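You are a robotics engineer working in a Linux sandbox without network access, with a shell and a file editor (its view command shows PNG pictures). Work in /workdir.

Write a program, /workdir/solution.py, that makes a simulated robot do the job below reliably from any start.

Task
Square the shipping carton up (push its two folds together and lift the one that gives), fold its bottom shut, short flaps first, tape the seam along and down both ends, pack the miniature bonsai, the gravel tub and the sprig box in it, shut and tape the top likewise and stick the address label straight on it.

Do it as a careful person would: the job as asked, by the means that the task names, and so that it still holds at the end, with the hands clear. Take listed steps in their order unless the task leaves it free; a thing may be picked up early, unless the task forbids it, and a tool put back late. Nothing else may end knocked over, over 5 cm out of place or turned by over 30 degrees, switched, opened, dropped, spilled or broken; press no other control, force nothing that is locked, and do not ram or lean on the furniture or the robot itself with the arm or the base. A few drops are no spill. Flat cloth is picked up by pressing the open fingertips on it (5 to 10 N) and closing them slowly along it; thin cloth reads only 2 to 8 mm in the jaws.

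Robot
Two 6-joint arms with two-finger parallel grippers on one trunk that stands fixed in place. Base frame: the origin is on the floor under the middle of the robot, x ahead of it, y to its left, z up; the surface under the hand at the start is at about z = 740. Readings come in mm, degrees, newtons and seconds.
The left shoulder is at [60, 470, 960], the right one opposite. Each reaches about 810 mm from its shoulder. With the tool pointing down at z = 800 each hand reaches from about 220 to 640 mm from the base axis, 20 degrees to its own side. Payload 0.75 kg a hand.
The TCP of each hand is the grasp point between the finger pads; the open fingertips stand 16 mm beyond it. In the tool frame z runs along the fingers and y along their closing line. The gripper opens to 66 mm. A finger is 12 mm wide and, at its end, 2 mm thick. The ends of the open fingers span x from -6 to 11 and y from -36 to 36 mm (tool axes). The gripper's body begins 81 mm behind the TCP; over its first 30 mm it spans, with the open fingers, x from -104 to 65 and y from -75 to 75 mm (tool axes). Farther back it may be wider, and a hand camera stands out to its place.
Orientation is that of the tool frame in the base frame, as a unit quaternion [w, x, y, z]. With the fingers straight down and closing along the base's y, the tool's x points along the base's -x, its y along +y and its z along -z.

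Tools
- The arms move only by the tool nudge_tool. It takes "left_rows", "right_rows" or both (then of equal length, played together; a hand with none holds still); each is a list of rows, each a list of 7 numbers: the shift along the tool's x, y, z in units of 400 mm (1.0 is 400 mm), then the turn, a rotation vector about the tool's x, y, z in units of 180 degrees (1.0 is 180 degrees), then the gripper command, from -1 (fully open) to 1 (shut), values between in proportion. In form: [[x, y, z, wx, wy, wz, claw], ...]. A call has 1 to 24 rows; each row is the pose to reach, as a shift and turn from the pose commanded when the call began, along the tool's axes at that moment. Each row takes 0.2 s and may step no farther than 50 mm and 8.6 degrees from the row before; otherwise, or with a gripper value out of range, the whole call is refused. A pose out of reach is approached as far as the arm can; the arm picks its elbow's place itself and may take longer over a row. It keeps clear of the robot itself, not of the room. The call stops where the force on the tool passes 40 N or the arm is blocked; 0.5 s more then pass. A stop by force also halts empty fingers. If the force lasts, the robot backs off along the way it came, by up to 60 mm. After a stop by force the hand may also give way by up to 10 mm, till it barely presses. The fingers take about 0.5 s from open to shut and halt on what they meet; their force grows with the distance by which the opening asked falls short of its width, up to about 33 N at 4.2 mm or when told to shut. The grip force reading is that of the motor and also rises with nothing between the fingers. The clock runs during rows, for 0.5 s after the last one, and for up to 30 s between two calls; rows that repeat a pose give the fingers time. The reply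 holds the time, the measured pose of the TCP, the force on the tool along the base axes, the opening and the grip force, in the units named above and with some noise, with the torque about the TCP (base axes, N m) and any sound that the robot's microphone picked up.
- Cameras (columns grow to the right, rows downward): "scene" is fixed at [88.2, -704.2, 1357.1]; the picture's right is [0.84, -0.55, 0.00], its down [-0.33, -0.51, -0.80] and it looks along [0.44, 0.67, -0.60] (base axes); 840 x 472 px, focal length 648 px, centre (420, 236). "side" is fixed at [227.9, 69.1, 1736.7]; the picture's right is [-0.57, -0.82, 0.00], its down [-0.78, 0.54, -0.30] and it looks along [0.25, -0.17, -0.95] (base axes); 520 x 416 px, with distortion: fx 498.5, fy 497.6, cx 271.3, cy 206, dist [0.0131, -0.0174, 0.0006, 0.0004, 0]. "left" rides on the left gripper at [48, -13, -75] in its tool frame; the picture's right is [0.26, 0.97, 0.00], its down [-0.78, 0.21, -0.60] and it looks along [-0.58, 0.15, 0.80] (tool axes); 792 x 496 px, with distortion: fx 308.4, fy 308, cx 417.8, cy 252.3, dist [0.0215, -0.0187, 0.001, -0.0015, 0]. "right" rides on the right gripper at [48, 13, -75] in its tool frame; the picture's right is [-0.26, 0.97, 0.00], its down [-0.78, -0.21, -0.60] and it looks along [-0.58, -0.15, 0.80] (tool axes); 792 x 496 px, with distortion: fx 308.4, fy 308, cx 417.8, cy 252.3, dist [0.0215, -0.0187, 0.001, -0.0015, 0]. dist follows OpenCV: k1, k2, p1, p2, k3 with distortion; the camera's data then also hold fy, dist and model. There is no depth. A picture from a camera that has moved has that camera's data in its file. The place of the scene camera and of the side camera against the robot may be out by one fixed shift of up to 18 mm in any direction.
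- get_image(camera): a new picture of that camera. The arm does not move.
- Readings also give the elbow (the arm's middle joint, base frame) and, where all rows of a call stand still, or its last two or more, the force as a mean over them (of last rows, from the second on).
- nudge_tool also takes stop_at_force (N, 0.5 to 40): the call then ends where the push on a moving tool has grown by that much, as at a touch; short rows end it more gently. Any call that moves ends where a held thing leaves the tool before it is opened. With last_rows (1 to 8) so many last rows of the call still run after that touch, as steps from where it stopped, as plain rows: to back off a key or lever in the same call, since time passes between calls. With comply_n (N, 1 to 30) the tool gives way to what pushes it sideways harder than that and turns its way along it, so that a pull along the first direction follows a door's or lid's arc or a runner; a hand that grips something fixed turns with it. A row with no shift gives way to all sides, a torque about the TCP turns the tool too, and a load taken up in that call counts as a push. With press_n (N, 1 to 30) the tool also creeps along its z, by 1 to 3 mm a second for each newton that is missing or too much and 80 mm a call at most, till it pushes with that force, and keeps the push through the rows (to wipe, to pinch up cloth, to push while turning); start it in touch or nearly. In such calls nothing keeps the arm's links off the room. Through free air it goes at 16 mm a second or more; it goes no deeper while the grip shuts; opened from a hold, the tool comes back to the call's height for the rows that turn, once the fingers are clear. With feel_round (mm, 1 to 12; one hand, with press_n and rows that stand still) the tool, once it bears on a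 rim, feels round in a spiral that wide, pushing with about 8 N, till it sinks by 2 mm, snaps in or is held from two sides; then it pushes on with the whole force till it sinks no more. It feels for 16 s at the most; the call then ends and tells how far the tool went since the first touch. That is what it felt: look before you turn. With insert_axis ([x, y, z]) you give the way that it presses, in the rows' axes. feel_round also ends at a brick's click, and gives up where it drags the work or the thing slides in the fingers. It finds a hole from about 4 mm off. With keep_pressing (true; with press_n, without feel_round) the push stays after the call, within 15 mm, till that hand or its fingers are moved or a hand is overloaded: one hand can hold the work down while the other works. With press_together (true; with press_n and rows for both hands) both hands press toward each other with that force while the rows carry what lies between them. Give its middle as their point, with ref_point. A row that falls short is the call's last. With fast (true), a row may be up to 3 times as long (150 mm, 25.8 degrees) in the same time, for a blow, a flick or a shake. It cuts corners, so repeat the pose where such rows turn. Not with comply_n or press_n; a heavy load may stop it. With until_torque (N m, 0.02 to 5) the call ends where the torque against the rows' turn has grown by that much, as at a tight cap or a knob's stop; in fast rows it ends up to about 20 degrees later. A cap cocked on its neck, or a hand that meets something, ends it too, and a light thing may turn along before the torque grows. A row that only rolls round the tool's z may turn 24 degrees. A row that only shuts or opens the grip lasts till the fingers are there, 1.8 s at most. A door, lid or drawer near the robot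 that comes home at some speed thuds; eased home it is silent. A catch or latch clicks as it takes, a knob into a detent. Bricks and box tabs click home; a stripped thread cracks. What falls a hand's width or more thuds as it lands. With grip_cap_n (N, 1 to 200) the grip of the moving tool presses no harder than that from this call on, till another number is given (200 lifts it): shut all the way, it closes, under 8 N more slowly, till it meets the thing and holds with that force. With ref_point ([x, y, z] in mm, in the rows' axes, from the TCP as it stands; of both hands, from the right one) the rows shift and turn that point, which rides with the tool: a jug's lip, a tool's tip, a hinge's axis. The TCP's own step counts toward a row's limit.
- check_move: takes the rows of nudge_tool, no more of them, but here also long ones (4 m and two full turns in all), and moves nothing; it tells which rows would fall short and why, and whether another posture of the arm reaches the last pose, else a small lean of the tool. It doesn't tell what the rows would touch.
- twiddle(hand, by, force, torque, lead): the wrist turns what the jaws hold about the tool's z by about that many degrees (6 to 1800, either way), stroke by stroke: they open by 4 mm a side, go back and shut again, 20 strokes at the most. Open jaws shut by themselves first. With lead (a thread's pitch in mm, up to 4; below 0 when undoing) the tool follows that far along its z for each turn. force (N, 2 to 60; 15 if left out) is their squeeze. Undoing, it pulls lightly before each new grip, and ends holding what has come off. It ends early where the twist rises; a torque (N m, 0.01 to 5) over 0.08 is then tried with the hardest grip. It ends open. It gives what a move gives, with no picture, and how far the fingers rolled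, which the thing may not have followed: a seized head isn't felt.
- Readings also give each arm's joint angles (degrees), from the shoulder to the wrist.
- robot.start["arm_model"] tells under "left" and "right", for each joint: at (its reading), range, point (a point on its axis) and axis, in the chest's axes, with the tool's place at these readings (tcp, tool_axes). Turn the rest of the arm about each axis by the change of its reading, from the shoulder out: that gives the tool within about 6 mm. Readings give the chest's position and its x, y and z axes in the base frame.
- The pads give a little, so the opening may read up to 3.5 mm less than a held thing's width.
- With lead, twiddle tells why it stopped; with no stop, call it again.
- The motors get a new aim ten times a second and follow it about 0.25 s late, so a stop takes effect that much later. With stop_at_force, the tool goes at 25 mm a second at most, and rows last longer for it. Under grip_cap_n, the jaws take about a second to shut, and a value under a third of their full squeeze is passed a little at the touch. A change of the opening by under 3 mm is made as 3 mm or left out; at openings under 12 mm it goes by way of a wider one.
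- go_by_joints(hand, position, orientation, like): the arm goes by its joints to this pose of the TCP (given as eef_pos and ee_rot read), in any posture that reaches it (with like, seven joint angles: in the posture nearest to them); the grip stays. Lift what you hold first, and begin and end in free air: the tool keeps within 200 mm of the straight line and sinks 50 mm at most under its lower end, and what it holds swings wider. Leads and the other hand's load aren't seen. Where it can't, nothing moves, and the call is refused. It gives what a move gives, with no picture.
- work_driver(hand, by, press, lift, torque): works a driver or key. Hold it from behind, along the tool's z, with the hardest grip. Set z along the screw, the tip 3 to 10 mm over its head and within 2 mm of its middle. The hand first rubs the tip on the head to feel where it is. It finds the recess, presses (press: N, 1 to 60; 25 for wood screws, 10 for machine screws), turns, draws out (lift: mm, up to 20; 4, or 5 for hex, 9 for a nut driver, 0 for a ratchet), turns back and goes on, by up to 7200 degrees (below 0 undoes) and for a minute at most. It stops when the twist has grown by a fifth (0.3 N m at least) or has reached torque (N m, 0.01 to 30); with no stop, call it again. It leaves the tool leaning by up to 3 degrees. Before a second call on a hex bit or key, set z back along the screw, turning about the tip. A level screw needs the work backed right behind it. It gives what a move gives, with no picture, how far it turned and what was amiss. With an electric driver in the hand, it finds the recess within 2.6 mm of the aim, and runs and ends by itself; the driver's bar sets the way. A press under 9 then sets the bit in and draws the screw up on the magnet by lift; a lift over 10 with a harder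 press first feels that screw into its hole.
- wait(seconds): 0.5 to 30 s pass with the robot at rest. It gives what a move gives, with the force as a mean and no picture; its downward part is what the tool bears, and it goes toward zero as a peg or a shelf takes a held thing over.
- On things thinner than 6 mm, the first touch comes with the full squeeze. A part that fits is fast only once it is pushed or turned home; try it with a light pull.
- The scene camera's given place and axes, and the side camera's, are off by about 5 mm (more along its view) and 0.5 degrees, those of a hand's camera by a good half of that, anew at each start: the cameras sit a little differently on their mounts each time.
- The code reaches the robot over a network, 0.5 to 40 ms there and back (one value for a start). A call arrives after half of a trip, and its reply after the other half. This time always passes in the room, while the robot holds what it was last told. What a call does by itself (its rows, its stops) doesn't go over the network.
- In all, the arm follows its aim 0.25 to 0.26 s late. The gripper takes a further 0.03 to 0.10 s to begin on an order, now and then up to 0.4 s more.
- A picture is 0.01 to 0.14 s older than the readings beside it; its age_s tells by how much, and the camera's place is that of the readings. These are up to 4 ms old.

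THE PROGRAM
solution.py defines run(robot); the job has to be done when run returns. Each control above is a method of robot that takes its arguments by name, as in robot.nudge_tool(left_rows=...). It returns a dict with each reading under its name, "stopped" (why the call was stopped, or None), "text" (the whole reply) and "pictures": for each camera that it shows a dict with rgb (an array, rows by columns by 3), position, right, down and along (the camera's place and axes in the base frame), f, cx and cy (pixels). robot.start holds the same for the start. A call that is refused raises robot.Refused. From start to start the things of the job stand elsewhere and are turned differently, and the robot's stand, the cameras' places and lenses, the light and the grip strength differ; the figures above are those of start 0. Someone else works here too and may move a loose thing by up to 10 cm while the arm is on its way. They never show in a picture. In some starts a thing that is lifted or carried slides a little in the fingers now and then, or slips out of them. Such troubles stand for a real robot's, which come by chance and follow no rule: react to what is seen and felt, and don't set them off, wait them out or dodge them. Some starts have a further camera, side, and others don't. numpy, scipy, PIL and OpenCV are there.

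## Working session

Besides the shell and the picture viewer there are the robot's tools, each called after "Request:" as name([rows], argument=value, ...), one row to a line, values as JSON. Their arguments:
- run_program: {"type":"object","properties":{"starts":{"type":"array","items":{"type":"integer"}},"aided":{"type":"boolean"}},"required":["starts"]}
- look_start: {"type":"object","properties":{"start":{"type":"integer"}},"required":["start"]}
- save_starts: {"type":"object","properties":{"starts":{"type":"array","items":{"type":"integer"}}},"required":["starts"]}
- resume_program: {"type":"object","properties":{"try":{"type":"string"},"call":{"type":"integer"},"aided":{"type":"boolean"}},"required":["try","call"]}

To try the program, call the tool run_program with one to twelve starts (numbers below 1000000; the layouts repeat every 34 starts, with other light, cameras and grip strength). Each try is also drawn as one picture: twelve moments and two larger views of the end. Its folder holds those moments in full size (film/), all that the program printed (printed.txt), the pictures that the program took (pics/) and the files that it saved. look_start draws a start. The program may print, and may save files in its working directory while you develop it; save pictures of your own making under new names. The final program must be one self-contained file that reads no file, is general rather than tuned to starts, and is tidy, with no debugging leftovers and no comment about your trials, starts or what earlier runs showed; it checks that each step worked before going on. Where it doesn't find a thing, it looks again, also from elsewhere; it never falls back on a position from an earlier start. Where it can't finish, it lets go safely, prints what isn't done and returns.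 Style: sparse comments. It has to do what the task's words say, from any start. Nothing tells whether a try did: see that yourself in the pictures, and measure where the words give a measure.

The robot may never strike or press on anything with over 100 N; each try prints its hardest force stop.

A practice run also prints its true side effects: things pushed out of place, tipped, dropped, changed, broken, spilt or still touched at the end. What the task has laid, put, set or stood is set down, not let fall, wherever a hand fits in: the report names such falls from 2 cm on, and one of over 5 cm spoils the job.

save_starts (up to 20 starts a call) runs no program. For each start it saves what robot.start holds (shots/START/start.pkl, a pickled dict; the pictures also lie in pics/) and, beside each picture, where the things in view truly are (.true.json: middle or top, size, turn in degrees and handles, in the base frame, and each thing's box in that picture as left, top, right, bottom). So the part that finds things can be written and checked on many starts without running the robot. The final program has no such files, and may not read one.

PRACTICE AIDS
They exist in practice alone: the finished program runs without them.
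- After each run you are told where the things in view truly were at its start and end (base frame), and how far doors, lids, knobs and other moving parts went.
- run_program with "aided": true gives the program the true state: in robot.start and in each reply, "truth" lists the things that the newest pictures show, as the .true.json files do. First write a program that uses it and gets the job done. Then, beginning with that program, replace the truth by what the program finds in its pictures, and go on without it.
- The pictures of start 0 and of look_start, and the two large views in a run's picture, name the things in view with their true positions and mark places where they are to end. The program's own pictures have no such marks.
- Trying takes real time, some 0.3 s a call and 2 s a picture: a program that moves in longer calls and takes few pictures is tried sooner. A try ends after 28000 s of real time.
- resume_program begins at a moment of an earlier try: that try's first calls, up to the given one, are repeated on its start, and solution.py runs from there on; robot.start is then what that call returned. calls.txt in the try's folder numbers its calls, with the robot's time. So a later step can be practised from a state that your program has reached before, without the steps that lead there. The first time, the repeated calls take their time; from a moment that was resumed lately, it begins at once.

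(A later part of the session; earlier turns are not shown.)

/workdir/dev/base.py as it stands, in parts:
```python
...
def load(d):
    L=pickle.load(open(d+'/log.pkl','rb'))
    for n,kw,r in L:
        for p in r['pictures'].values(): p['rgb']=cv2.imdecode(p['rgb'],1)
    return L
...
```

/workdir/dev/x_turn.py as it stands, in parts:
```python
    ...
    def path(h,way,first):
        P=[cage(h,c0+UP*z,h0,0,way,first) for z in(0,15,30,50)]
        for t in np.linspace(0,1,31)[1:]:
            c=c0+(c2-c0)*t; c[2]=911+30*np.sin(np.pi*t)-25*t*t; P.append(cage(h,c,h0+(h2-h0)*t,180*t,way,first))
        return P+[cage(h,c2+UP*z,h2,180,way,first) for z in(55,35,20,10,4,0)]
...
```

```bash
cd /workdir && grep -v '^ *$' runs/137_start265/out.txt | cut -c1-170 | head -120; cat dev/hook.py | head -80
```

```text
== 0 find the things #0 rss 89 cpu 0
52 share 83 <412,-190,-89.4 s2.0L 0,0,0,0> |T lw2
60 leaflet=739,-206,-91 tape gun=482,-617,32 label=504,96,-81 sprig box=384,-1,17.8 gravel tub=321,123,0 bonsai=568,-25,0 0,206
== 1 make room for the carton #60 rss 323 cpu 16
64 take sprig box 384,0.4,17.8 |T 378,-8,757 y18 t0 0,0,24,0
66 miss l:3.2,0.1,1.2
70 opening 49
76 parked sprig box 380,300,45 105
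79 take gravel tub 322,125,0 |T 317,118,771 y-7 t0 300,0,45,0
81 miss l:0,0,0.8
82 opening 50
88 parked gravel tub 260,320,16.2 20
91 take bonsai 566,-25,0 |T 561,-34,783 y139 t0 60,-35,28,0
93 miss r:1,-0.8,2.1
95 opening 51
101 parked bonsai 400,0,12.9 20
106 take bonsai 401,3.5,0 |T 395,-5,783 y152 t0 320,-20,28,0
108 miss l:0.4,-0.7,1.1
109 opening 51
115 parked bonsai 510,300,33 105
== 2 open the carton #115 rss 323 cpu 18
115 station <360,0,-80.0 s48.0 0,0,0,0> 31 13,10,10,10,10,10,10,10,10
115 station <465,-200,-90.0 s2.0L 0,0,0,0> 32 -0.7,0,1.2,10,10
115 station <465,-200,-90.0 s2.0L 0,0,0,0> 32 -0.7,0,1.2,10,10
120 track 3 <411,-190,-89.4 s1.9L 0,0,0,0> 97 0.6 |T 405,-197 y-90 t0 lw2
120 shove right 0,10.1,-0.6 False,80,0 <412,-200,-89.9 s1.9L 0,0,0,0>
127 track 3 <412,-198,-89.8 s1.9L 0,0,0,0> 94 0.5 |T 406,-206 y-90 t0 lw2
127 station <465,-200,-90.0 s1.9L 0,0,0,0> 32 -0.7,0,1.2,10,10
127 station <465,-200,-90.0 s1.9L 0,0,0,0> 32 -0.7,0,1.2,10,10
131 track 3 <413,-200,-90.3 s2.7L 0,0,0,0> 92 0.8 |T 406,-206 y-90 t0 lw2
131 shove right 90,53,-0.2 False,95,0 <466,-200,-90.5 s2.7L 0,0,0,0>
138 track 3 <462,-199,-86.9 s2.8L 0,0,0,0> 94 0.8 |T 455,-204 y-87 t0 lw2
138 station <462,-199,-86.9 s2.8L 0,0,0,0> 29 -1.8,-1.4,-1.6,10,10
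138 station <462,-199,-86.9 s2.8L 0,0,0,0> 29 -1.8,-1.4,-1.6,10,10
146 track 3 <462,-198,-86.4 s0.9L 0,0,0,0> 96 0.5 |T 455,-204 y-87 t0 lw2
152 floor left=10.5 right=-0.4 l:1.2,-4.4,17.6 r:-0.3,-1.3,6.7
158 in l:-1.1,-1.1,2.9
159 pin 5.8
160 pin 9
167 track 3 <461,-198,-86.4 s0.6L 0,0,0,0> 93 0.5 |T 455,-204 y-87 t0 lw2
167 station <360,0,-80.0 s48.0 0,0,0,0> 31 13,10,10,10,10,10,10,10,10
167 station <461,-198,-86.4 s0.6L 0,0,0,0> 28 0.3,-1.7,-1.5,10,10
167 station <461,-198,-86.4 s0.6L 0,0,0,0> 28 0.3,-1.7,-1.5,10,10
172 track 3 <461,-198,-86.4 s0.5L 0,0,0,0> 90 0.5 |T 455,-204 y-87 t0 lw2
177 floor left=8 right=-0.4 l:1.6,-2.4,15.1 r:-0.4,-1.4,6.6
183 in l:-2,-2.1,4.5
184 pin 7.8
185 pin 15.1
192 track 3 <463,-199,-86.7 s0.7L 0,0,0,0> 89 0.5 |T 455,-204 y-87 t0 lw2
192 station <360,0,-80.0 s48.0 0,0,0,0> 31 13,10,10,10,10,10,10,10,10
192 station <463,-199,-86.7 s0.7L 0,0,0,0> 28 -1.9,-1.7,-1.5,10,10
192 station <463,-199,-86.7 s0.7L 0,0,0,0> 28 -1.9,-1.7,-1.5,10,10
197 track 3 <461,-198,-86.3 s0.7L 0,0,0,0> 90 0.5 |T 455,-204 y-87 t0 lw2
203 floor left=10 right=-0.2 l:-0.4,-4.2,17 r:-0.2,-0.8,6.9
209 in l:1.8,-0.1,3.8
210 pin 6
211 pin 9
218 track 3 <461,-198,-86.3 s0.2L 0,0,0,0> 89 0.5 |T 455,-204 y-87 t0 lw2
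218 station <360,0,-80.0 s48.0 0,0,0,0> 31 13,10,10,10,10,10,10,10,10
218 station <461,-198,-86.3 s0.2L 0,0,0,0> 27 0.1,-1.6,-1.4,10,10
218 station <461,-198,-86.3 s0.2L 0,0,0,0> 27 0.1,-1.6,-1.4,10,10
223 track 3 <461,-199,-86.3 s0.6L 0,0,0,0> 90 0.5 |T 455,-204 y-87 t0 lw2
229 floor left=13 right=-0.3 l:1.9,-4.7,20 r:-0.6,-0.6,6.8
235 in l:-1.5,-3.2,7
236 pin 3.7
237 pin 8
244 track 3 <463,-199,-86.4 s1.0L 0,0,0,0> 97 0.5 |T 455,-204 y-87 t0 lw2
244 station <360,0,-80.0 s48.0 0,0,0,0> 31 13,10,10,10,10,10,10,10,10
244 station <463,-199,-86.4 s1.0L 0,0,0,0> 26 -1.2,-2.1,-1.8,10,10
244 station <463,-199,-86.4 s1.0L 0,0,0,0> 26 -1.2,-2.1,-1.8,10,10
249 track 3 <463,-199,-86.5 s1.0L 0,0,0,0> 95 0.5 |T 455,-204 y-87 t0 lw2
255 floor left=13.5 right=-0.2 l:1.1,-5.4,21 r:1,-0.7,6.9
261 in l:-1.1,-1.5,6.3
262 pin 2.3
263 pin 5.9
265 slide -2 1,3.5,0.2
267 slide 0 -1.6,7.6,0
268 under r:0.1,-0.1,0.7
270 lifted l:-0.4,-2.6,8.5 r:-0.6,0.3,0 |T 463,-183 y-89 t8 lw2
279 track 3 <470,-176,-89.2 s0.9L 0,0,0,0> 93 0.5 |T 462,-183 y-89 t0 lw2
279 station <360,0,-80.0 s48.0 0,0,0,0> 31 13,10,10,10,10,10,10,10,10
279 station <465,-200,-90.0 s0.9L 0,0,0,0> 32 -0.7,0,1.2,10,10
279 station <465,-200,-90.0 s0.9L 0,0,0,0> 32 -0.7,0,1.2,10,10
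284 track 3 <470,-175,-88.9 s1.7L 0,0,0,0> 91 0.5 |T 462,-183 y-89 t0 lw2
284 shove right 0,24,-0.8 False,110,0 <471,-198,-89.7 s1.7L 0,0,0,0>
293 track 3 <471,-195,-89.1 s1.8L 0,0,0,0> 93 0.4 |T 465,-203 y-90 t0 lw2
293 station <471,-195,-89.1 s1.8L 0,0,0,0> 25 -1.1,1.1,10,10,0.3
293 station <471,-195,-89.1 s1.8L 0,0,0,0> 25 -1.1,1.1,10,10,0.3
293 station <360,0,-80.0 s48.0 0,0,0,0> 31 13,10,10,10,10,10,10,10,10
293 station <471,-195,-89.1 s1.8L 0,0,0,0> 25 -1.1,1.1,10,10,0.3
293 station <471,-195,-89.1 s1.8L 0,0,0,0> 25 -1.1,1.1,10,10,0.3
301 track 3 <472,-197,-89.5 s0.2L 0,0,0,0> 93 0.5 |T 465,-203 y-90 t0 lw2
307 floor left=0.3 right=-0.4 l:1.4,-1.2,7.4 r:0.4,-2.2,6.6
313 in l:-14.1,-6.6,2.3
314 pin 0.3
315 pin 0.2
322 track 3 <475,-197,-90.3 s0.3L 0,0,0,0> 89 0.5 |T 467,-203 y-90 t0 lw2
Trouble in the step "open the carton": the carton did not open
open_tube:1145
344 review <475,-197,-90.1 s2.6L 0,0,0,0> 85 |T 467,-203 y-90 t0 lw2
344 station <360,0,-80.0 s48.0 0,0,0,0> 31 13,10,10,10,10,10,10,10,10
344 station <475,-197,-90.1 s2.6L 0,0,0,0> 23 -2.3,-0.8,1.2,10,10
344 station <475,-197,-90.1 s2.6L 0,0,0,0> 23 -2.3,-0.8,1.2,10,10
350 track 3 <476,-198,-90.0 s1.9L 0,0,0,0> 93 0.5 |T 467,-203 y-90 t0 lw2
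356 floor left=0.4 right=-0.6 l:-0.6,-2.9,7.4 r:0,-1.5,6.5
362 in l:-2.4,-1.5,1.2
363 pin 4.3
364 pin 3.5
366 slide -2 1.6,3.6,0.1
368 slide 0 0.7,2.7,0.2
370 slide 1.5 -1.7,8.6,-0.3
371 under r:0.1,-3,-0.3
373 lifted l:2,-3.6,8.5 r:0.4,-6.2,-2.5 |T 471,-203 y-90 t2 kb-2 fb-2 lw19 rb3
382 track 3 <479,-198,-88.6 s5.6L 0,0,0,0> 87 0.5 |T 470,-206 y-89 t0 kb-1 lw6 rb1
404 track 3 <479,-201,-88.8 s6.8L 0,0,0,0> 83 0.6 |T 470,-206 y-89 t0 lw6 rb1
406 floor 0.8 -3.8,3.7,7.7
409 7 l:4.3,1.8,2.5 r:-0.8,-4.8,-0.6 |T 469,-209 y-89 t0 kb-1 lw6 rb1
411 10 l:4.4,0.9,3.9 r:0.4,-5.7,0.1 |T 469,-209 y-88 t0 kb-1 lw9 rb1
413 15 l:4.4,1.1,3.7 r:-0.6,-5.8,-0.8 |T 469,-209 y-89 t0 kb-1 lw14 rb1
415 25 l:4.2,0.5,3.9 r:-0.1,-6.6,0.2 |T 469,-209 y-88 t0 kb-1 lw24 rb1

# ---- dev hooks ----
import sys,pickle,io,base64,traceback,resource,time,faulthandler
class Log:
    def __init__(s,robot): s.r=robot; s.start=dict(robot.start,pictures={h:dict(position=[0,0,0],right=[1,0,0],down=[0,1,0],along=[0,0,1]) for h in HANDS}) if STATE else robot.start; s.Refused=robot.Refused; s.log=[('start',{},robot.start)]; s.truth={}; s.take(robot.start)
    def take(s,r):
        if 'truth' in r: s.now={t['name'].replace('shipping carton ','').replace('shipping ',''):t for t in r['truth']}; s.truth.update(s.now)
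    def __getattr__(s,n):
        def f(**kw):
            r=getattr(s.r,n)(**kw); s.take(r); s.log.append((n,kw,dict(r,pictures={c:dict(p,rgb=cv2.imencode('.jpg',p['rgb'],[1,96])[1]) for c,p in r.get('pictures',{}).items()}))); return r
        return f
    now={}
class Pk(pickle.Pickler):
    def persistent_id(s,o):
        if isinstance(o,type) and o.__module__==Rig.__module__: return o.__name__
        if isinstance(o,Log): return 'ROBOT'
class Un(pickle.Unpickler):
    def persistent_load(s,n): return globals()[n]
SNAP={}; ROBOT=None; RIG=None
def ncall(): return OFFSET+len(ROBOT.log)-1
def fmt(x):
    if isinstance(x,Carton): return '<%.0f,%.0f,%.1f s%.1f%s %s>'%(x.x,x.y,x.head,x.shear,'L'*x.lying+'B'*x.closed_below,fmt(np.array([x.left,x.right,x.front,x.back])))
    if isinstance(x,dict): return ' '.join(f'{k}={fmt(v)}' for k,v in x.items())
    if isinstance(x,(np.ndarray,list,tuple)): return ','.join(fmt(v) for v in x)
    if isinstance(x,(float,np.floating)): return ('%.1f'%x).replace('-0.0','0').replace('.0','') if abs(x)<20 else '%.0f'%x
    return str(x)
def DBG(*a): print(ncall(),*map(fmt,a))
def DBG_TRACE(): print(*[l.strip().split(', ')[-1][3:]+':'+l.split('line ')[1].split(',')[0] for l in traceback.format_exc().split('\n') if l.strip().startswith('File')][1:])
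def TRUE(name='carton'):
    T=ROBOT.now
    if name!='carton':
        t=next((t for n,t in T.items() if name in n and 'feeder' not in n),None); return '|T '+(fmt(t['centre'])+' y%.0f t%s'%(t['yaw'],t.get('tilt')) if t else '-')
    c=T.get('carton'); k=T.get('back wall'); o='|T '
    if c: o+=fmt((np.array(c['centre'][:2])+k['centre'][:2])/2 if k and c['centre'][2]>760 else c['centre'][:2])+' y%.0f t%s '%(c['yaw'],c['tilt'])
    return o+' '.join(''.join(w[0] if w!='back' else 'k' for w in n.split()[:2])+'%.0f'%T[n]['now'] for n in sorted(T) if 'now' in T[n] and abs(T[n]['now'])>=1 and n not in('back wall','right wall') and('wall' in n or 'flap' in n) and not(n.split()[1]=='bottom' and 'left top flap' in T and RIG.carton and RIG.carton.closed_below))
def MISS(*hands): return ' '.join(h[0]+':'+fmt(RIG[h].miss) for h in hands or HANDS)
def DBG_SKIP(rig,number):
    global RIG; RIG=rig
    if number<FIRST: return True
    if number==FIRST and STATE:
        vars(rig).update(vars(Un(io.BytesIO(base64.b64decode(STATE))).load()))
        for arm in rig.arms.values(): arm.margin=0.
        if FORCE:
            for arm in rig.arms.values(): arm.update(ROBOT.r.start); arm.forget()
            exec(FORCE,globals(),{'rig':rig})
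        if vars(rig).pop("gun_out",0): rig.astray.add("tape gun")
    f=io.BytesIO(); Pk(f).dump(rig); SNAP[number]=(ncall(),f.getvalue())
    if number>LAST: raise SystemExit
    print(f'== {number} {STEPS[number][0]} #{ncall()} rss {resource.getrusage(0).ru_maxrss>>10} cpu {time.process_time():.0f}')
real_run=run
def run(robot):
    global ROBOT
    old=sys.stdout; sys.stdout=open('out.txt','w',buffering=1); faulthandler.enable(sys.stdout); ROBOT=Log(robot)
    try:
        real_run(ROBOT); f=io.BytesIO(); Pk(f).dump(RIG); SNAP.setdefault(len(STEPS),(ncall(),f.getvalue()))
    except SystemExit: pass
    except Exception: print(traceback.format_exc(limit=-3))
    finally:
        n,kw,r=ROBOT.log[0]; ROBOT.log[0]=(n,kw,dict(r,pictures={c:dict(p,rgb=cv2.imencode('.jpg',p['rgb'],[1,96])[1]) for c,p in r.get('pictures',{}).items()}))
        pickle.dump(ROBOT.log,open('log.pkl','wb')); pickle.dump(SNAP,open('state.pkl','wb')); print('end',ncall(),ROBOT.log[-1][2].get('t')); sys.stdout.close(); sys.stdout=old
def DBG_LOOK(*a,cam='scene',of=None,inside=None): ROBOT.get_image(camera=cam); DBG(*a,MISS(),INSIDE(inside) if inside else TRUE(of or 'carton'))
def INSIDE(name):
    T=ROBOT.truth; t=next((t for n,t in T.items() if name in n and 'feeder' not in n),None); c,k=T['carton'],T['back wall']; mid=(np.array(c['centre'])+k['centre'])/2; d=RIG.carton.head+wrap(c['yaw']-RIG.carton.head,180)
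    return '|uvz '+fmt((np.array(t['centre'])-mid)@rz(d))+' y%.0f t%s'%(wrap(t['yaw']-d,90),t.get('tilt'))+('' if any(name in n for n in ROBOT.now) else ' OLD')
```

```bash
cd /workdir && python3 - <<'E'
import cv2,glob,numpy as np,os
fs=sorted(glob.glob('runs/136_start265/pics/*_scene.png'),key=lambda f:int(os.path.basename(f).split('_')[0]))
out=[]
for f in fs:
    k=int(os.path.basename(f).split('_')[0])
    if 60<k<820:
        i=cv2.imread(f)[70:250,230:450].copy(); i=cv2.resize(i,(176,144)); cv2.putText(i,str(k),(2,14),0,.5,(0,255,255),1); out.append(i)
while len(out)%8: out.append(out[0]*0)
cv2.imwrite('tmp/m.png',np.vstack([np.hstack(out[i:i+8]) for i in range(0,len(out),8)]))
E
```

```text
(no output)
```

View /workdir/tmp/m.png

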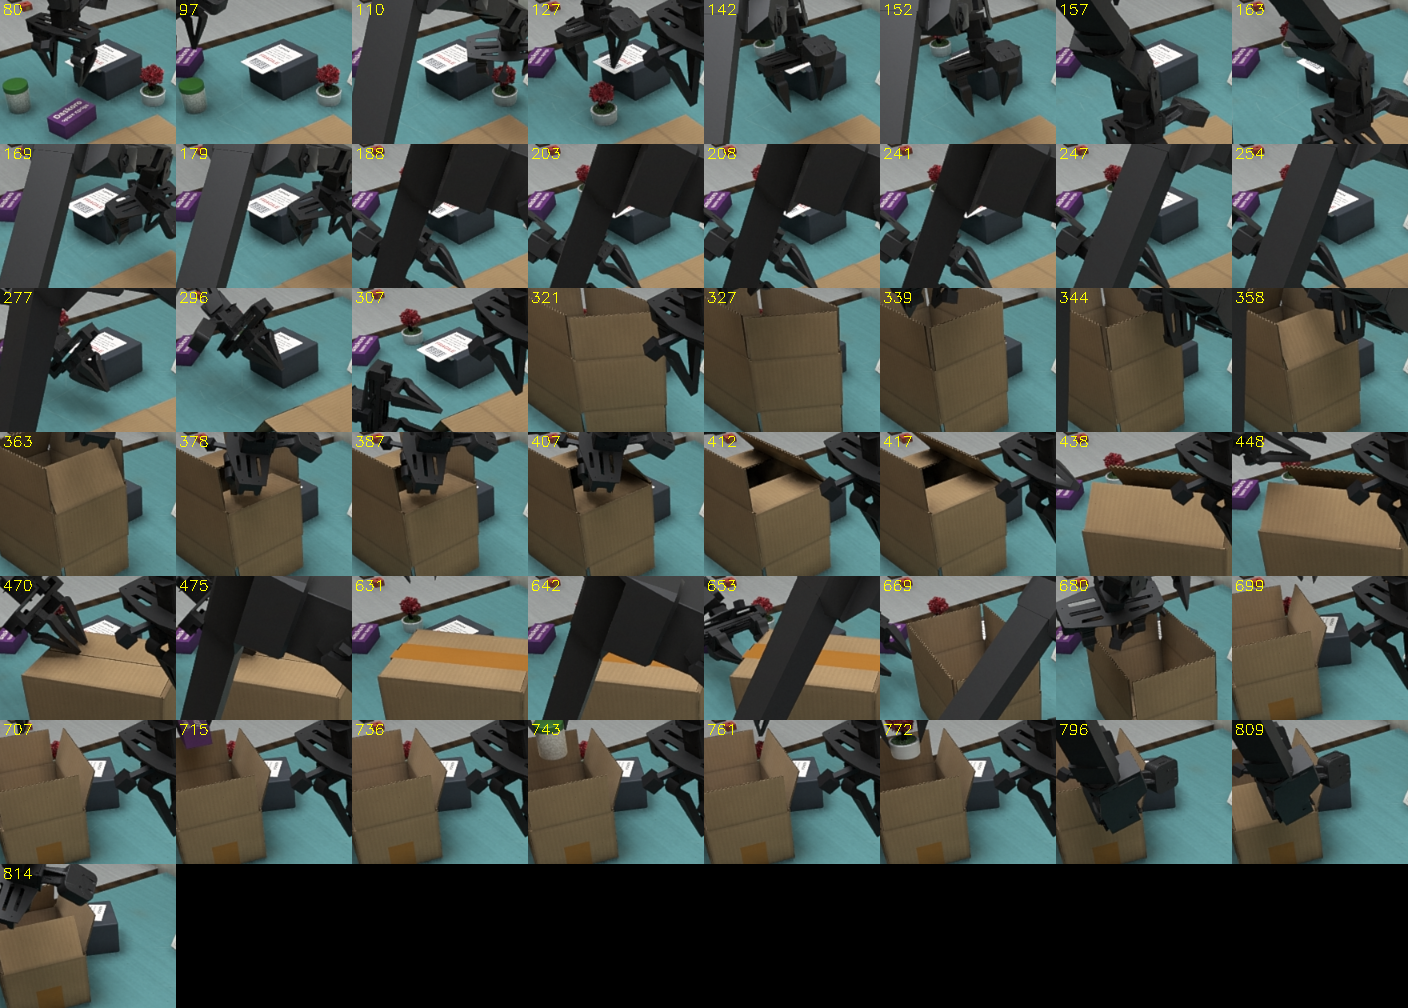

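```bash
cd /workdir && python3 - <<'E'
import pickle,glob
import numpy as np
for d in sorted(glob.glob('runs/137_*'))+sorted(glob.glob('runs/135_*'))+sorted(glob.glob('runs/134_*')):
    L=pickle.load(open(d+'/log.pkl','rb')); last=None; o=[]
    for k,(n,kw,r) in enumerate(L):
        for t in r.get('truth',[]):
            if 'feeder' in t['name']:
                p=np.array([*t['centre'][:2],t['yaw']])
                if last is None or np.abs(p-last).max()>2.5: o.append((k,p.round().astype(int).tolist())); last=p
    print(d[5:],o)
E
python3 - <<'E'
import cv2,glob,numpy as np,os
os.chdir('/workdir')
out=[]
for k in (307,438,470,631,642,653,669,680,699):
    i=cv2.imread(f'runs/136_start265/pics/{k:03d}_scene.png')[60:300,200:520].copy(); i=cv2.resize(i,(440,330)); cv2.putText(i,str(k),(2,14),0,.5,(0,255,255),1); out.append(i)
cv2.imwrite('tmp/m.png',np.vstack([np.hstack(out[i:i+3]) for i in range(0,len(out),3)]))
E
```

```text
137_start264 [(0, [573, 101, -93])]
137_start265 [(0, [522, 91, -81]), (820, [520, 95, -85]), (1280, [513, 100, -87])]
137_start266 [(14, [614, 27, -102])]
135_start245 [(0, [581, 220, -90])]
135_start246 [(7, [554, 208, -62])]
135_start247 [(0, [531, 197, -100])]
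135_start248 [(12, [670, 125, -65])]
135_start249 [(0, [631, 270, -90])]
135_start250 [(0, [620, 140, -120])]
135_start251 [(0, [559, 326, -61])]
135_start252 [(0, [620, 91, -74])]
135_start253 [(0, [686, 95, -98])]
135_start254 [(12, [597, 54, -103])]
135_start255 [(0, [601, 219, -86])]
135_start256 [(0, [631, 147, -89])]
134_start232 [(0, [614, 27, -102])]
134_start233 [(7, [581, 220, -90])]
134_start235 [(12, [699, 166, -81])]
134_start236 [(0, [603, 89, -74])]
134_start237 [(0, [584, 161, -83])]
134_start238 [(7, [633, 208, -89])]
134_start239 [(0, [531, 170, -90])]
134_start240 [(0, [581, 170, -90])]
134_start241 [(12, [629, 116, -83])]
134_start242 [(14, [686, 108, -91])]
134_start243 [(0, [603, 79, -73])]
134_start244 [(0, [537, 207, -109])]
```

View /workdir/tmp/m.png

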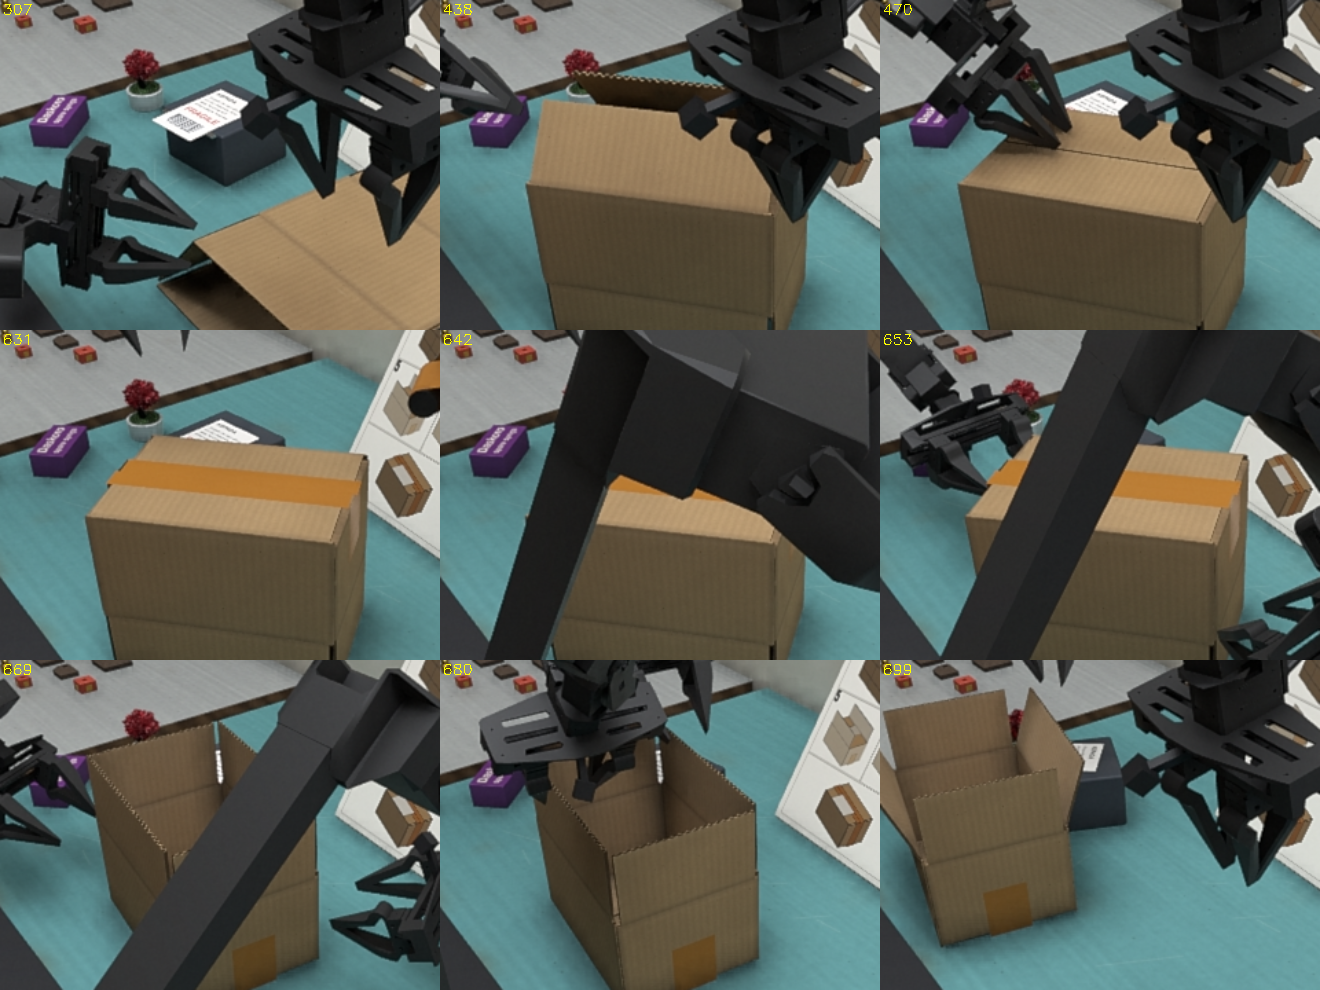

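```bash
cd /workdir && cat src/j_turn.py src/e_plan.py; grep -v '^ *$' runs/137_start265/out.txt | awk '/== 8/,/== 10/' | cut -c1-170
```

```text
#: Turning the carton over
DIAGONAL=34.7
def cage_pose(hand,centre,head,angle,roll):
    """An open hand round one upright edge of the carton, which is turned by an angle about its level diagonal."""
    toward=-level(head)*SIDE[hand]; M=spin(-level(head)*angle); R=M@orient(bearing(toward),22*cos(angle),roll)
    return by_tip(centre-toward*111.8-M@cross(UP,toward)*9.9-R[:,0]*6*np.clip(R[:,0]@toward*5,-1,1),R)
def caged_path(carton,goal,hand,roll):
    """The hand's way while it helps to turn the carton over at the goal, or else to slide it there."""
    first,start=carton.head-DIAGONAL,carton.at(0,0,-11)
    if goal.closed_below==carton.closed_below:
        height,roll=(11,0) if carton.closed_below else(-11,roll)
        return [cage_pose(hand,state.at(0,0,height),state.head-DIAGONAL,0,roll) for state in(carton.toward(goal,t) for t in np.linspace(0,1,13))]
    last,end=goal.head+DIAGONAL,goal.at(0,0,11); path=[cage_pose(hand,start+UP*z,first,0,roll) for z in(0,15,30,50)]
    for t in np.linspace(0,1,31)[1:]: path.append(cage_pose(hand,spot(start+(end-start)*t,171+30*sin(180*t)-25*t*t),first+(last-first)*t,180*t,roll))
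    return path+[cage_pose(hand,end+UP*z,last,180,roll) for z in(55,35,20,10,4,0)]
def drawn_back(pose,back,up=0.): return pose[0]-level(bearing(pose[1][:,2]))*back+UP*up,pose[1]
def cage_move(hand,start=None,goal=None):
    """A hand's part in moving the shut carton, for that carton as its start or else as its goal."""
    def path(carton,roll):
        poses=caged_path(start or carton,goal or carton,hand,roll)
        return [drawn_back(poses[0],45),*poses[::3],drawn_back(poses[-1],55,25)]
    return Move(hand,path,(180,0),56)
def carry_caged(rig,goal):
    """Moves the shut carton, holding it by two opposite upright edges."""
    carton,*rolls=approach(rig,*(cage_move(hand,goal=goal) for hand in HANDS)); paths={hand:caged_path(carton,goal,hand,roll) for hand,roll in zip(HANDS,rolls)}
    rig.move_both({h:drawn_back(paths[h][0],5) for h in HANDS},15); rig.settle(*HANDS)
    for part in([0,0,0],[1,2,3],*np.array_split(range(4,len(paths['left'])),4)):
        if part[0]>len(paths['left'])/2: expect(rig,goal)
        across=unit(paths['right'][part[-1]][0]-paths['left'][part[-1]][0])
        for hand in HANDS: rig[hand].exert(UP*.6-across*SIDE[hand]*6); rig[hand].held='carton'
        rig.play({h:[paths[h][k] for k in part] for h in HANDS}); DBG_LOOK(part[-1])
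    for hand in HANDS: rig[hand].exert(); rig[hand].held=None
    rig.grip(HANDS,66,2); rig.move_both({h:drawn_back(paths[h][-1],55,25) for h in HANDS},12); track(rig)
UPRIGHT=Carton(385,5,-95,closed_below=True)
def turn_over(rig):
    """Turns the carton onto its taped bottom."""
    if rig.carton.closed_below: return
    within_reach(rig,[cage_move(hand,goal=UPRIGHT) for hand in HANDS],taping_place); later=packing_place(rig); rig.turning=True
    carry_caged(rig,station(rig,[*(cage_move(hand,start=rig.carton) for hand in HANDS),*(splay_move(hand,later) for hand in HANDS)],UPRIGHT,range(340,446,15),range(-100,51,15),range(-110,-79,5)))

#: Choosing where and how to work
ENOUGH=10.
class Move:
    """A hand's part in a step: its path for a state of the carton, the styles to choose from, its finger gap, the things it may touch and how many of its first poses must stay off the carton."""
    def __init__(self,hand,path,styles=((),),gap=0,skip=(),outside=0): self.hand,self.path,self.styles,self.gap,self.skip,self.outside=hand,path,styles,gap,skip,outside
    def rate(self,rig,carton,style):
        path=self.path(carton,style); balls=hand_balls(self.hand,self.gap); room=rig.rate(self.hand,path,self.gap,('carton','table',*self.skip))
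        if room<-20 or not self.outside: return room
        return min(room,(block_gap(carton.block(),np.array([p+balls[:,:3]@R.T for p,R,*_ in path[:self.outside]]))-balls[:,3]).min())
    def best(self,rig,carton,enough=ENOUGH):
        """The rating of the first style whose path is comfortable, or else of the best one, and that style."""
        best=(-np.inf,None)
        for style in self.styles:
            best=max(best,(min(self.rate(rig,carton,style),enough),style),key=lambda option:option[0])
            if best[0]>=enough: break
        return best
def can_make(rig,moves,carton=None,least=-3): return all(move.best(rig,carton or rig.carton)[0]>least for move in moves)
def room_for(rig,carton):
    points=np.vstack([carton.marks()[0][1]@rz(carton.head).T+spot((carton.x,carton.y)),corners(carton.parts())])
    return min(block_gap(thing,points).min()-10 for name,thing in rig.things.items() if name!='carton')
def footing(rig,carton):
    """Room between the carton and other things, or between its base and the table's edge."""
    if carton.lying: base,overhang=corners(carton.parts()),85
    else: base,overhang=np.array([middle+along*length*t for middle,_,along,length,_ in map(carton.wall,FLAPS) for t in(-.14,.14)]),12*carton.closed_below
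    return min(room_for(rig,carton),(base[:,0]-np.polyval(rig.edge,base[:,1])).min()+overhang)
class Sweep:
    """The room that the carton itself needs while it changes its shape."""
    def __init__(self,*changes): self.changes=changes
    def best(self,rig,carton): return min(room_for(rig,carton.but(**change)) for change in self.changes),None
def station(rig,moves,like,xs,ys,heads,attainable=lambda carton:True):
    """The place for the carton, near the given one, from which the hands make their moves most comfortably."""
    def cost(carton): return np.hypot(carton.x-like.x,carton.y-like.y)/40+abs(carton.head-like.head)/8+5*(carton is not like)
    best=(-75,None); moves=list(moves)
    for carton in sorted([like,*(like.but(x=x,y=y,head=head) for x,y,head in product(xs,ys,heads))],key=cost):
        if ENOUGH-cost(carton)<=best[0]: break
        score=min(ENOUGH,footing(rig,carton))-cost(carton)
        for k,move in enumerate(moves):
            if score<=best[0]: break
            rating=move.best(rig,carton)[0]; score=min(score,min(rating,3*rating)-cost(carton))
            if score<=best[0]: moves.insert(0,moves.pop(k))
        if score>best[0] and (carton is like or attainable(carton)): best=(score,carton)
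    if best[1] is None: raise Trouble('there is no room for the carton')
    DBG('station',best[1],footing(rig,best[1]),[move.best(rig,best[1])[0] for move in moves])
    return best[1]
def apart(a,b): return np.hypot(a.x-b.x,a.y-b.y)+3*abs(a.head-b.head)
def go(rig,hand,path,gap,first=True):
    """Travels to the start of a path. The first hand to do so sends the other away if that is in the way."""
    Q=postures(hand,path)[1]; other=rig[OTHER[hand]]
    if first and Q is not None and not other.held:
        centres,radii=arm_balls(hand,Q[0],gap,rig[hand].load)
        if (other.distance(centres)-radii).min()<30: rest(rig,other.hand)
    rig.travel(hand,path[0],gap,path[1:])
def approach(rig,*moves):
    """Brings the hands to the start of their moves and looks again. Returns the carton and each move's style."""
    for attempt in range(5):
        before=rig.carton; styles=[move.best(rig,before)[1] for move in moves]
        for move,style in zip(moves,styles): go(rig,move.hand,move.path(before,style),move.gap,move is moves[0])
        rig.settle(*(move.hand for move in moves),tolerance=2.5,tries=1)
        try: track(rig,(),place=3,shear=2)
        except Trouble:
            if attempt<2: track(rig); continue
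        if apart(before,rig.carton)<30: return rig.carton,*styles
    raise Trouble('the carton does not stay in one place')
def close_in(rig,hand,name,plan,path_of,gap):
    """Brings a hand before a thing and looks again until it is seen to stay there. Returns its place and what plan made of it."""
    confirmed=False
    for _ in range(5):
        place=rig.places[name]; planned=plan(place); go(rig,hand,path_of(place,planned),gap); rig.settle(hand,tolerance=2,tries=1)
        seen=locate(rig,rig.look(hand,'scene'),name,place)
        if norm(rig.places[name]-place)<15 and(seen or confirmed): return rig.places[name],planned
        confirmed=not seen and norm(find(rig,name,(hand,))-place)<8
    raise Trouble(f'the {name} does not stay in one place')
def above(pose,height): return pose[0]+UP*height,*pose[1:]
== 8 turn the carton over #771 rss 323 cpu 143
771 station <345,70,-100.0 s90.0B 0,0,-20,-20> 10.2 8.4,10,10,10,10,10,10,10,10,10,10
771 station <385,-100,-95.0 s90.0B 0,0,0,0> 17.5 10,10,10,10
779 track 3 <377,-166,-48.8 s86.9 90,90,90,90> 96 0.5 |T 371,-171 y-49 t90 kb90 fb90 ft1 lb90 lw88 rb90
784 0 l:-1.2,-1,3.2 r:0.9,-0.3,1.2 |T 370,-173 y-48 t90 kb90 fb90 ft1 lb90 lw88 rb90
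786 3 l:-2.2,-2,-0.7 r:0.8,-0.8,0.6 |T 370,-174 y-48 t90 kb90 fb90 ft1 lb90 lw88 rb90
788 12 l:-0.6,-2.9,3.8 r:1.1,-1.1,0.3 |T 380,-154 y-53 t130 kb90 fb90 ft1 lb90 lw88 rb90
790 21 l:4.7,0.1,4.3 r:-1.2,-1.3,-1.4 |T 394,-127 y-84 t139 kb90 fb90 lb90 lw87 rb90
792 30 l:6.8,0.4,2.6 r:-0.9,-1,1.4 |T 386,-109 y-99 t104 ft1 lw87
794 39 l:6.5,-0.1,7.6 r:0.1,-1.1,5.4 |T 380,-106 y-98 t90 ft1 lw87
799 track 3 <388,-96,-94.8 s93.0B 0,0,0,0> 79 0.4 |T 379,-104 y-96 t90 ft1 lw87
== 9 spread the top flaps #799 rss 323 cpu 149
799 station <345,70,-100.0 s90.0B 0,0,-20,-20> 10.2 8.4,10,10,10,10,10,10,10,10,10,10
809 track 3 <385,-98,-95.3 s93.1B 0,0,0,0> 80 1.1 |T 379,-104 y-96 t90 ft1 lw87
819 pinch 2.4,2.4
823 splayed l:-2.1,-3.5,-0.3 r:-4.9,-0.1,-2 |T 337,64 y-101 t90 kt-44 ft-46 lw87
830 track 3 <347,72,-100.0 s93.4B 0,0,-22,-19.7> 92 1.3 |T 339,64 y-101 t90 kt-21 ft-21 lw87
832 track 4 <347,73,-99.6 s93.5B 0,0,-22,-19.9> 90 0.8 |T 339,64 y-101 t90 kt-21 ft-21 lw87
== 10 pack the sprig box #832 rss 323 cpu 157
```

```bash
cd /workdir && cat src/f_clear.py
```

```text
#: Making room
PACKING={'sprig box':(0,36,20),'gravel tub':(21,58,0),'bonsai':(2,34,0)}
CARRYING={'sprig box':24,'gravel tub':45,'bonsai':28}
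GYRATION=100.
ROLLED={'gravel tub on its side':14,'bonsai on its side':-15}
def grasp_pose(place,style,back=0.):
    turn,lean,height,offset=style; head=place[2]+turn; R=orient(head,90+lean)
    return spot(place,height)+level(head)*offset-R[:,2]*back,R
def grasp_styles(hand,name,place,packing=False):
    """Ways to take an item (turn, lean, height, offset), the most natural first."""
    natural=bearing(spot(place)-shoulder(hand))-place[2]
    item=KIND[name]; turns=sorted((0,180) if item=='sprig box' or name in ROLLED else range(0,360,20),key=lambda turn:abs(wrap(turn-natural)))
    if name in ROLLED: return [(turn,lean,26,ROLLED[name]*cos(turn)) for lean in(0,-20,20,-35,35) for turn in turns]
    ways=[(lean,CARRYING[item],offset) for offset in((0,24,-24) if item=='sprig box' else(0,)) for lean in(0,-20,20,-35,35,-48,42)]
    return [(turn,*way) for way in([PACKING[item]] if packing else ways) for turn in turns]
def grasp_move(hand,name,place,packing=False):
    def path(_,style): return [*(grasp_pose(place,style,back) for back in(95,0)),*(above(grasp_pose(place,style),lift) for lift in(100,200) if packing)]
    return Move(hand,path,grasp_styles(hand,name,place,packing),66,(name,),2)
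def parking_line(rig): return min(310,rig.ground[:,1].max()-30)
def best_grasp(rig,hand,name,place,beside=None):
    """How well an item can be taken now, or later with the open carton standing that far beside the parking line."""
    return grasp_move(hand,name,place,bool(beside)).best(rig,Carton(375,parking_line(rig)-beside,-90,closed_below=True).but(front=-20,back=-20) if beside else rig.carton)[0]
def carrying(place,goal,style,lift):
    n=int(max(norm((goal-place)[:2])/35,abs(goal[2]-place[2])/7))+2
    return [above(grasp_pose(place+(goal-place)*t,style),lift) for t in np.linspace(0,1,n)]
def take(rig,hand,name,plan):
    """Takes hold of an item. plan gives the style, and whatever goes with it, for the item's place; that is returned."""
    rig.astray.add(KIND[name]); place,planned=close_in(rig,hand,name,plan,lambda place,planned:[grasp_pose(place,planned[0],back) for back in(95,0)],66); style=planned[0]
    DBG('take',name,place,TRUE(KIND[name]),style); rig.move(hand,*grasp_pose(place,style,60)); rig.move(hand,*grasp_pose(place,style),step=15); DBG('miss',MISS(hand))
    if norm(rig[hand].miss)>11: raise Trouble(f'the fingers met something on their way to the {name}')
    rig.settle(hand,tolerance=1.5); rig.grip([hand],0,6,10); DBG('opening',rig[hand].opening)
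    if not -12<rig[hand].opening-2*THINGS[name].bounds[0][1][1]<6: rig.grip([hand],66); raise Trouble(f'the {name} was missed')
    del rig.things[name]; rig[hand].hold(name,(0,0,25,45)); rig[hand].exert(UP); rig[hand].taken_at=rig[hand].aim
    return planned
def set_down(rig,hand,pose):
    rig.move(hand,*above(pose,4),step=15); rig[hand].exert()
    if rig[hand].miss[2]<7: rig.move(hand,*above(pose,-2))
    if rig[hand].miss[2]>22: raise Trouble(f'the {rig[hand].held} does not go down')
    rig.grip([hand],66); rig.astray.discard(KIND[rig[hand].held]); rig[hand].hold(None)
def put_back(rig,hand):
    name,pose=rig[hand].held,rig[hand].taken_at
    rig.travel(hand,above(pose,110),None,[pose]); set_down(rig,hand,pose); note(rig,name,rig.places[name]); rig.withdraw(**{hand:-pose[1][:,2]*95})
def standing_up(rig,hand,name,place):
    """A leaning grasp of an item on its side, the rating of that plan, and the pose, leaning the other way, that stands it up."""
    def rate(*at): return rig.rate(hand,[grasp_pose(*at,back) for back in(95,0)],66,(name,'table'),7)
    best=(None,-np.inf,None)
    for turn,lean,after in((180,-50,40),(0,40,-50)):
        style,upright=(turn,lean,26,ROLLED[name]*cos(turn)),(turn,after,CARRYING[KIND[name]],0); at_most=rate(place,style)
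        for way,heading in product((0,25,-25),(0,30,-30,60,-60,90,-90,135,-135,180)):
            if at_most<=best[1]: break
            goal=place+np.r_[level(place[2])[:2]*way,heading]; best=max(best,(style,min(at_most,rate(goal,upright)),grasp_pose(goal,upright)),key=lambda option:option[1])
    return best
def stand_item(rig,name):
    """Stands an item up that has fallen over, after taking it to a free place if it is hemmed in."""
    def ease(hand): return standing_up(rig,hand,name,rig.places[name])[1]
    for _ in range(3):
        if max(map(ease,HANDS))<0: park(rig,*next_to_park(rig,[name]))
    hand=max(HANDS,key=ease); arm=rig[hand]
    _,_,arm.taken_at=take(rig,hand,name,partial(standing_up,rig,hand,name))
    arm.held=KIND[name]; rig.places[arm.held]=np.r_[arm.taken_at[0][:2],0]; rig.shift(hand,UP*50,step=20); put_back(rig,hand)
def supposing(rig,name,place=(0,0,0)):
    """The scene as it would be with an item in another place, or gone."""
    other=copy(rig); other.things,other.places=dict(rig.things),dict(rig.places); note(other,name,place)
    return other
def readiness(rig,name): return min(0,best_grasp(rig,'left',name,rig.places[name],290)-3)
def parking(rig,hand,name,place):
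    """The style of grasp, a good place out of the way and the height for carrying an item there. The right hand only passes items on."""
    others=[thing for other,thing in rig.things.items() if other!=name]; length,width,_=THINGS[name].bounds[0][1]; skip=(name,'table')
    def room(points): return np.min([block_gap(thing,points) for thing in others],0)
    line=parking_line(rig) if hand=='left' else 70; points=rig.ground[(room(rig.ground+UP*9)>width+12)&(rig.ground[:,1]>=line-120)]
    cost=norm(points-spot(place),axis=1)+6*np.maximum(80-room(points+UP*9),0)+5*np.maximum(line-points[:,1],0)*(hand=='left')+400*(points[:,1]<line-70)
    least=min(5,best_grasp(rig,hand,name,place)); move=grasp_move(hand,name,place); points=points[np.argsort(cost)]; footprint=patch(-length,length,-width,width,9,12)
    styles=[style for style in move.styles if move.rate(rig,rig.carton,style)>=least]; near=(0,30,-30,60,-60)
    spared={other:readiness(supposing(rig,name),other) for other in items_out(rig) if other!=name and rig.places[other][1]>line-120}
    usual=product((245,290),[7],points[:120],near,[styles[:3]]); unusual=product([290],[4],points[::3],(*near,90,-90),[styles[:10]])
    for beside,enough,point,turn,styles in(*usual,*unusual):
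        swing=bearing(point-shoulder(hand))-bearing(spot(place)-shoulder(hand)); goal=np.array([*point[:2],place[2]+swing+turn])
        if room(footprint@rz(goal[2]).T+point).min()<8: continue
        if(standing_up(rig,'left',name,goal)[1] if name in ROLLED else best_grasp(rig,'left',name,goal,beside*(hand=='left')))<enough: continue
        if any(readiness(supposing(rig,name,goal),other)<at_best for other,at_best in spared.items()): continue
        lift=20 if room(np.linspace(spot(place,20),point+UP*20,20))[2:].min()>=np.hypot(length,width) else 105
        for style in styles:
            if rig.rate(hand,carrying(place,goal,style,lift)[::3]+[grasp_pose(goal,style,back) for back in(0,95)],66,skip)>=least-2: return style,goal,lift
    raise Trouble(f'there is no place for the {name}')
def next_to_park(rig,names):
    """The hand and the item to move now: one of those named, or a neighbour that hems it in."""
    def ease(job): return min(1,best_grasp(rig,*job,rig.places[job[1]]))
    jobs=list(product(HANDS,names)); most=max(map(ease,jobs))
    if most<-2:
        gain={name:max(best_grasp(supposing(rig,name),*job,rig.places[job[1]]) for job in jobs)-most for name in items_out(rig)}
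        jobs+=[(hand,name) for name in sorted(gain,key=gain.get,reverse=True) for hand in HANDS if gain[name]>2]
    for hand,name in sorted(jobs,key=ease,reverse=True):
        with suppress(Trouble):
            if ease((hand,name))>-12 and parking(rig,hand,name,rig.places[name]): return hand,name
    raise Trouble(f'there is no way to move the {names[0]} aside')
def park(rig,hand,name):
    style,goal,lift=take(rig,hand,name,partial(parking,rig,hand,name))
    path=carrying(rig.places[name],goal,style,lift); rig.move(hand,*path[0],step=20); rig.play({hand:path}); set_down(rig,hand,grasp_pose(goal,style))
    note(rig,name,goal); rig.move(hand,*grasp_pose(goal,style,95),step=25); DBG('parked',name,goal,lift)
def make_room(rig):
    """Moves the items to the left, the largest first, away from where the carton is worked on."""
    parked=[]
    for _ in range(8):
        items=sorted(items_out(rig),key=lambda name:(KIND[name]!='sprig box',-rig.places[name][1]))
        names=[name for name in items if name not in parked and rig.carton.lying and rig.places[name][1]<parking_line(rig)-15 or readiness(rig,name)<0]
        if not names: return
        hand,name=next_to_park(rig,names); park(rig,hand,name); parked+=[name]*(hand=='left')
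    raise Trouble('the items are still in the way')
def shoved(carton,side,length,turn,t=1.):
    """The flat carton part way through a push along one of its axes."""
    head=carton.head+turn*t; x,y,_=carton.at(75,0,0)+level(carton.head+side+turn*t/2)*length*t-level(head)*75
    return carton.but(x=x,y=y,head=head)
def shoving(carton,side,length,turn,style):
    """Open fingertips push an edge, as far off its middle as the turn calls for, or press on top and drag."""
    on_top,*angles=style
    def pose(t,back=0.):
        now=shoved(carton,side,length,turn,t); head=now.head+side; depth=(136 if side%180 else 188)+back
        if on_top: return by_tip(now.at(75,0,12+back),orient(now.head+105,*angles))
        R=orient(head,*angles); height=2.8+max(6*R[2,0],-11*R[2,0])
        return by_tip(now.at(75,0,height)-level(head)*depth-level(head+90)*GYRATION**2*np.radians(turn)/length,R)
    return [above(pose(0,14),55),pose(0,14),*(pose(t) for t in np.linspace(0,1,int(length/12)+3)),pose(1,14),above(pose(1,14),55)]
def shove_plans(carton,goal):
    """Sequences of one or two pushes (side, length, turn) that bring the flat carton to its goal, best first."""
    way=goal.at(75,0,0)-carton.at(75,0,0); wanted=goal.head-carton.head; plans=[]
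    for side,corner,share in product((0,90,180,270),(90,-90),(1,.5,0)):
        sides,turns=(side,side+corner),(wanted*share,wanted*(1-share)); state=carton; plan=[]
        lengths=np.linalg.solve(np.array([level(carton.head+sides[k]+(turns[0]+wanted*k)/2)[:2] for k in(0,1)]).T,way[:2])
        for push,length,turn in zip(sides,lengths,turns):
            plan=plan+[(push,max(length,8,GYRATION**2*np.radians(abs(turn))/(135 if push%180 else 85)),turn)]; state=shoved(state,*plan[-1])
            if apart(state,goal)<min(16,apart(carton,goal)-6): plans.append((apart(state,goal)+8*len(plan),plan))
    return [plan for _,plan in sorted(plans)]
def shover(rig,carton,push,may_drag):
    """The move for a push, if a hand can make it and the carton meets nothing on its way."""
    if min(footing(rig,shoved(carton,*push,t)) for t in(.3,.6,1))<min(0,footing(rig,carton)): return None
    ways=product((False,True) if may_drag and abs(push[2])<4 else(False,),HANDS[::-1])
    moves=(Move(hand,lambda carton,style:shoving(carton,*push,style)[::2],list(product((on_top,),(80,65,95,50,110),(0,180))),66) for on_top,hand in ways)
    return next((move for move in moves if move.best(rig,carton)[0]>=2),None)
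def first_push(rig,may_drag,goal):
    """The first push of a feasible way to the goal, and its move."""
    for push,*later in shove_plans(rig.carton,goal):
        move=shover(rig,rig.carton,push,may_drag)
        if move and(not later or shover(rig,shoved(rig.carton,*push),later[0],may_drag)): return push,move
def shove(rig,push,move,lower):
    """Makes a push, with the fingertips that much lower than usual. Tells whether the carton moved."""
    hand=move.hand; carton,style=approach(rig,move); path=[above(pose,-lower) for pose in shoving(carton,*push,style)]; DBG('shove',hand,push,style,shoved(carton,*push))
    rig.move(hand,*path[1],step=25); rig.settle(hand,tolerance=2); rig[hand].exert(-UP*7*style[0])
    rig.play({hand:rig[hand].line(*path[2],step=5)+path[3:-2]}); rig.settle(hand,tolerance=2,tries=2); rig[hand].exert()
    rig.play({hand:path[-2:]}); expect(rig,shoved(carton,*push))
    return apart(carton,track(rig,(hand,)))>4
```

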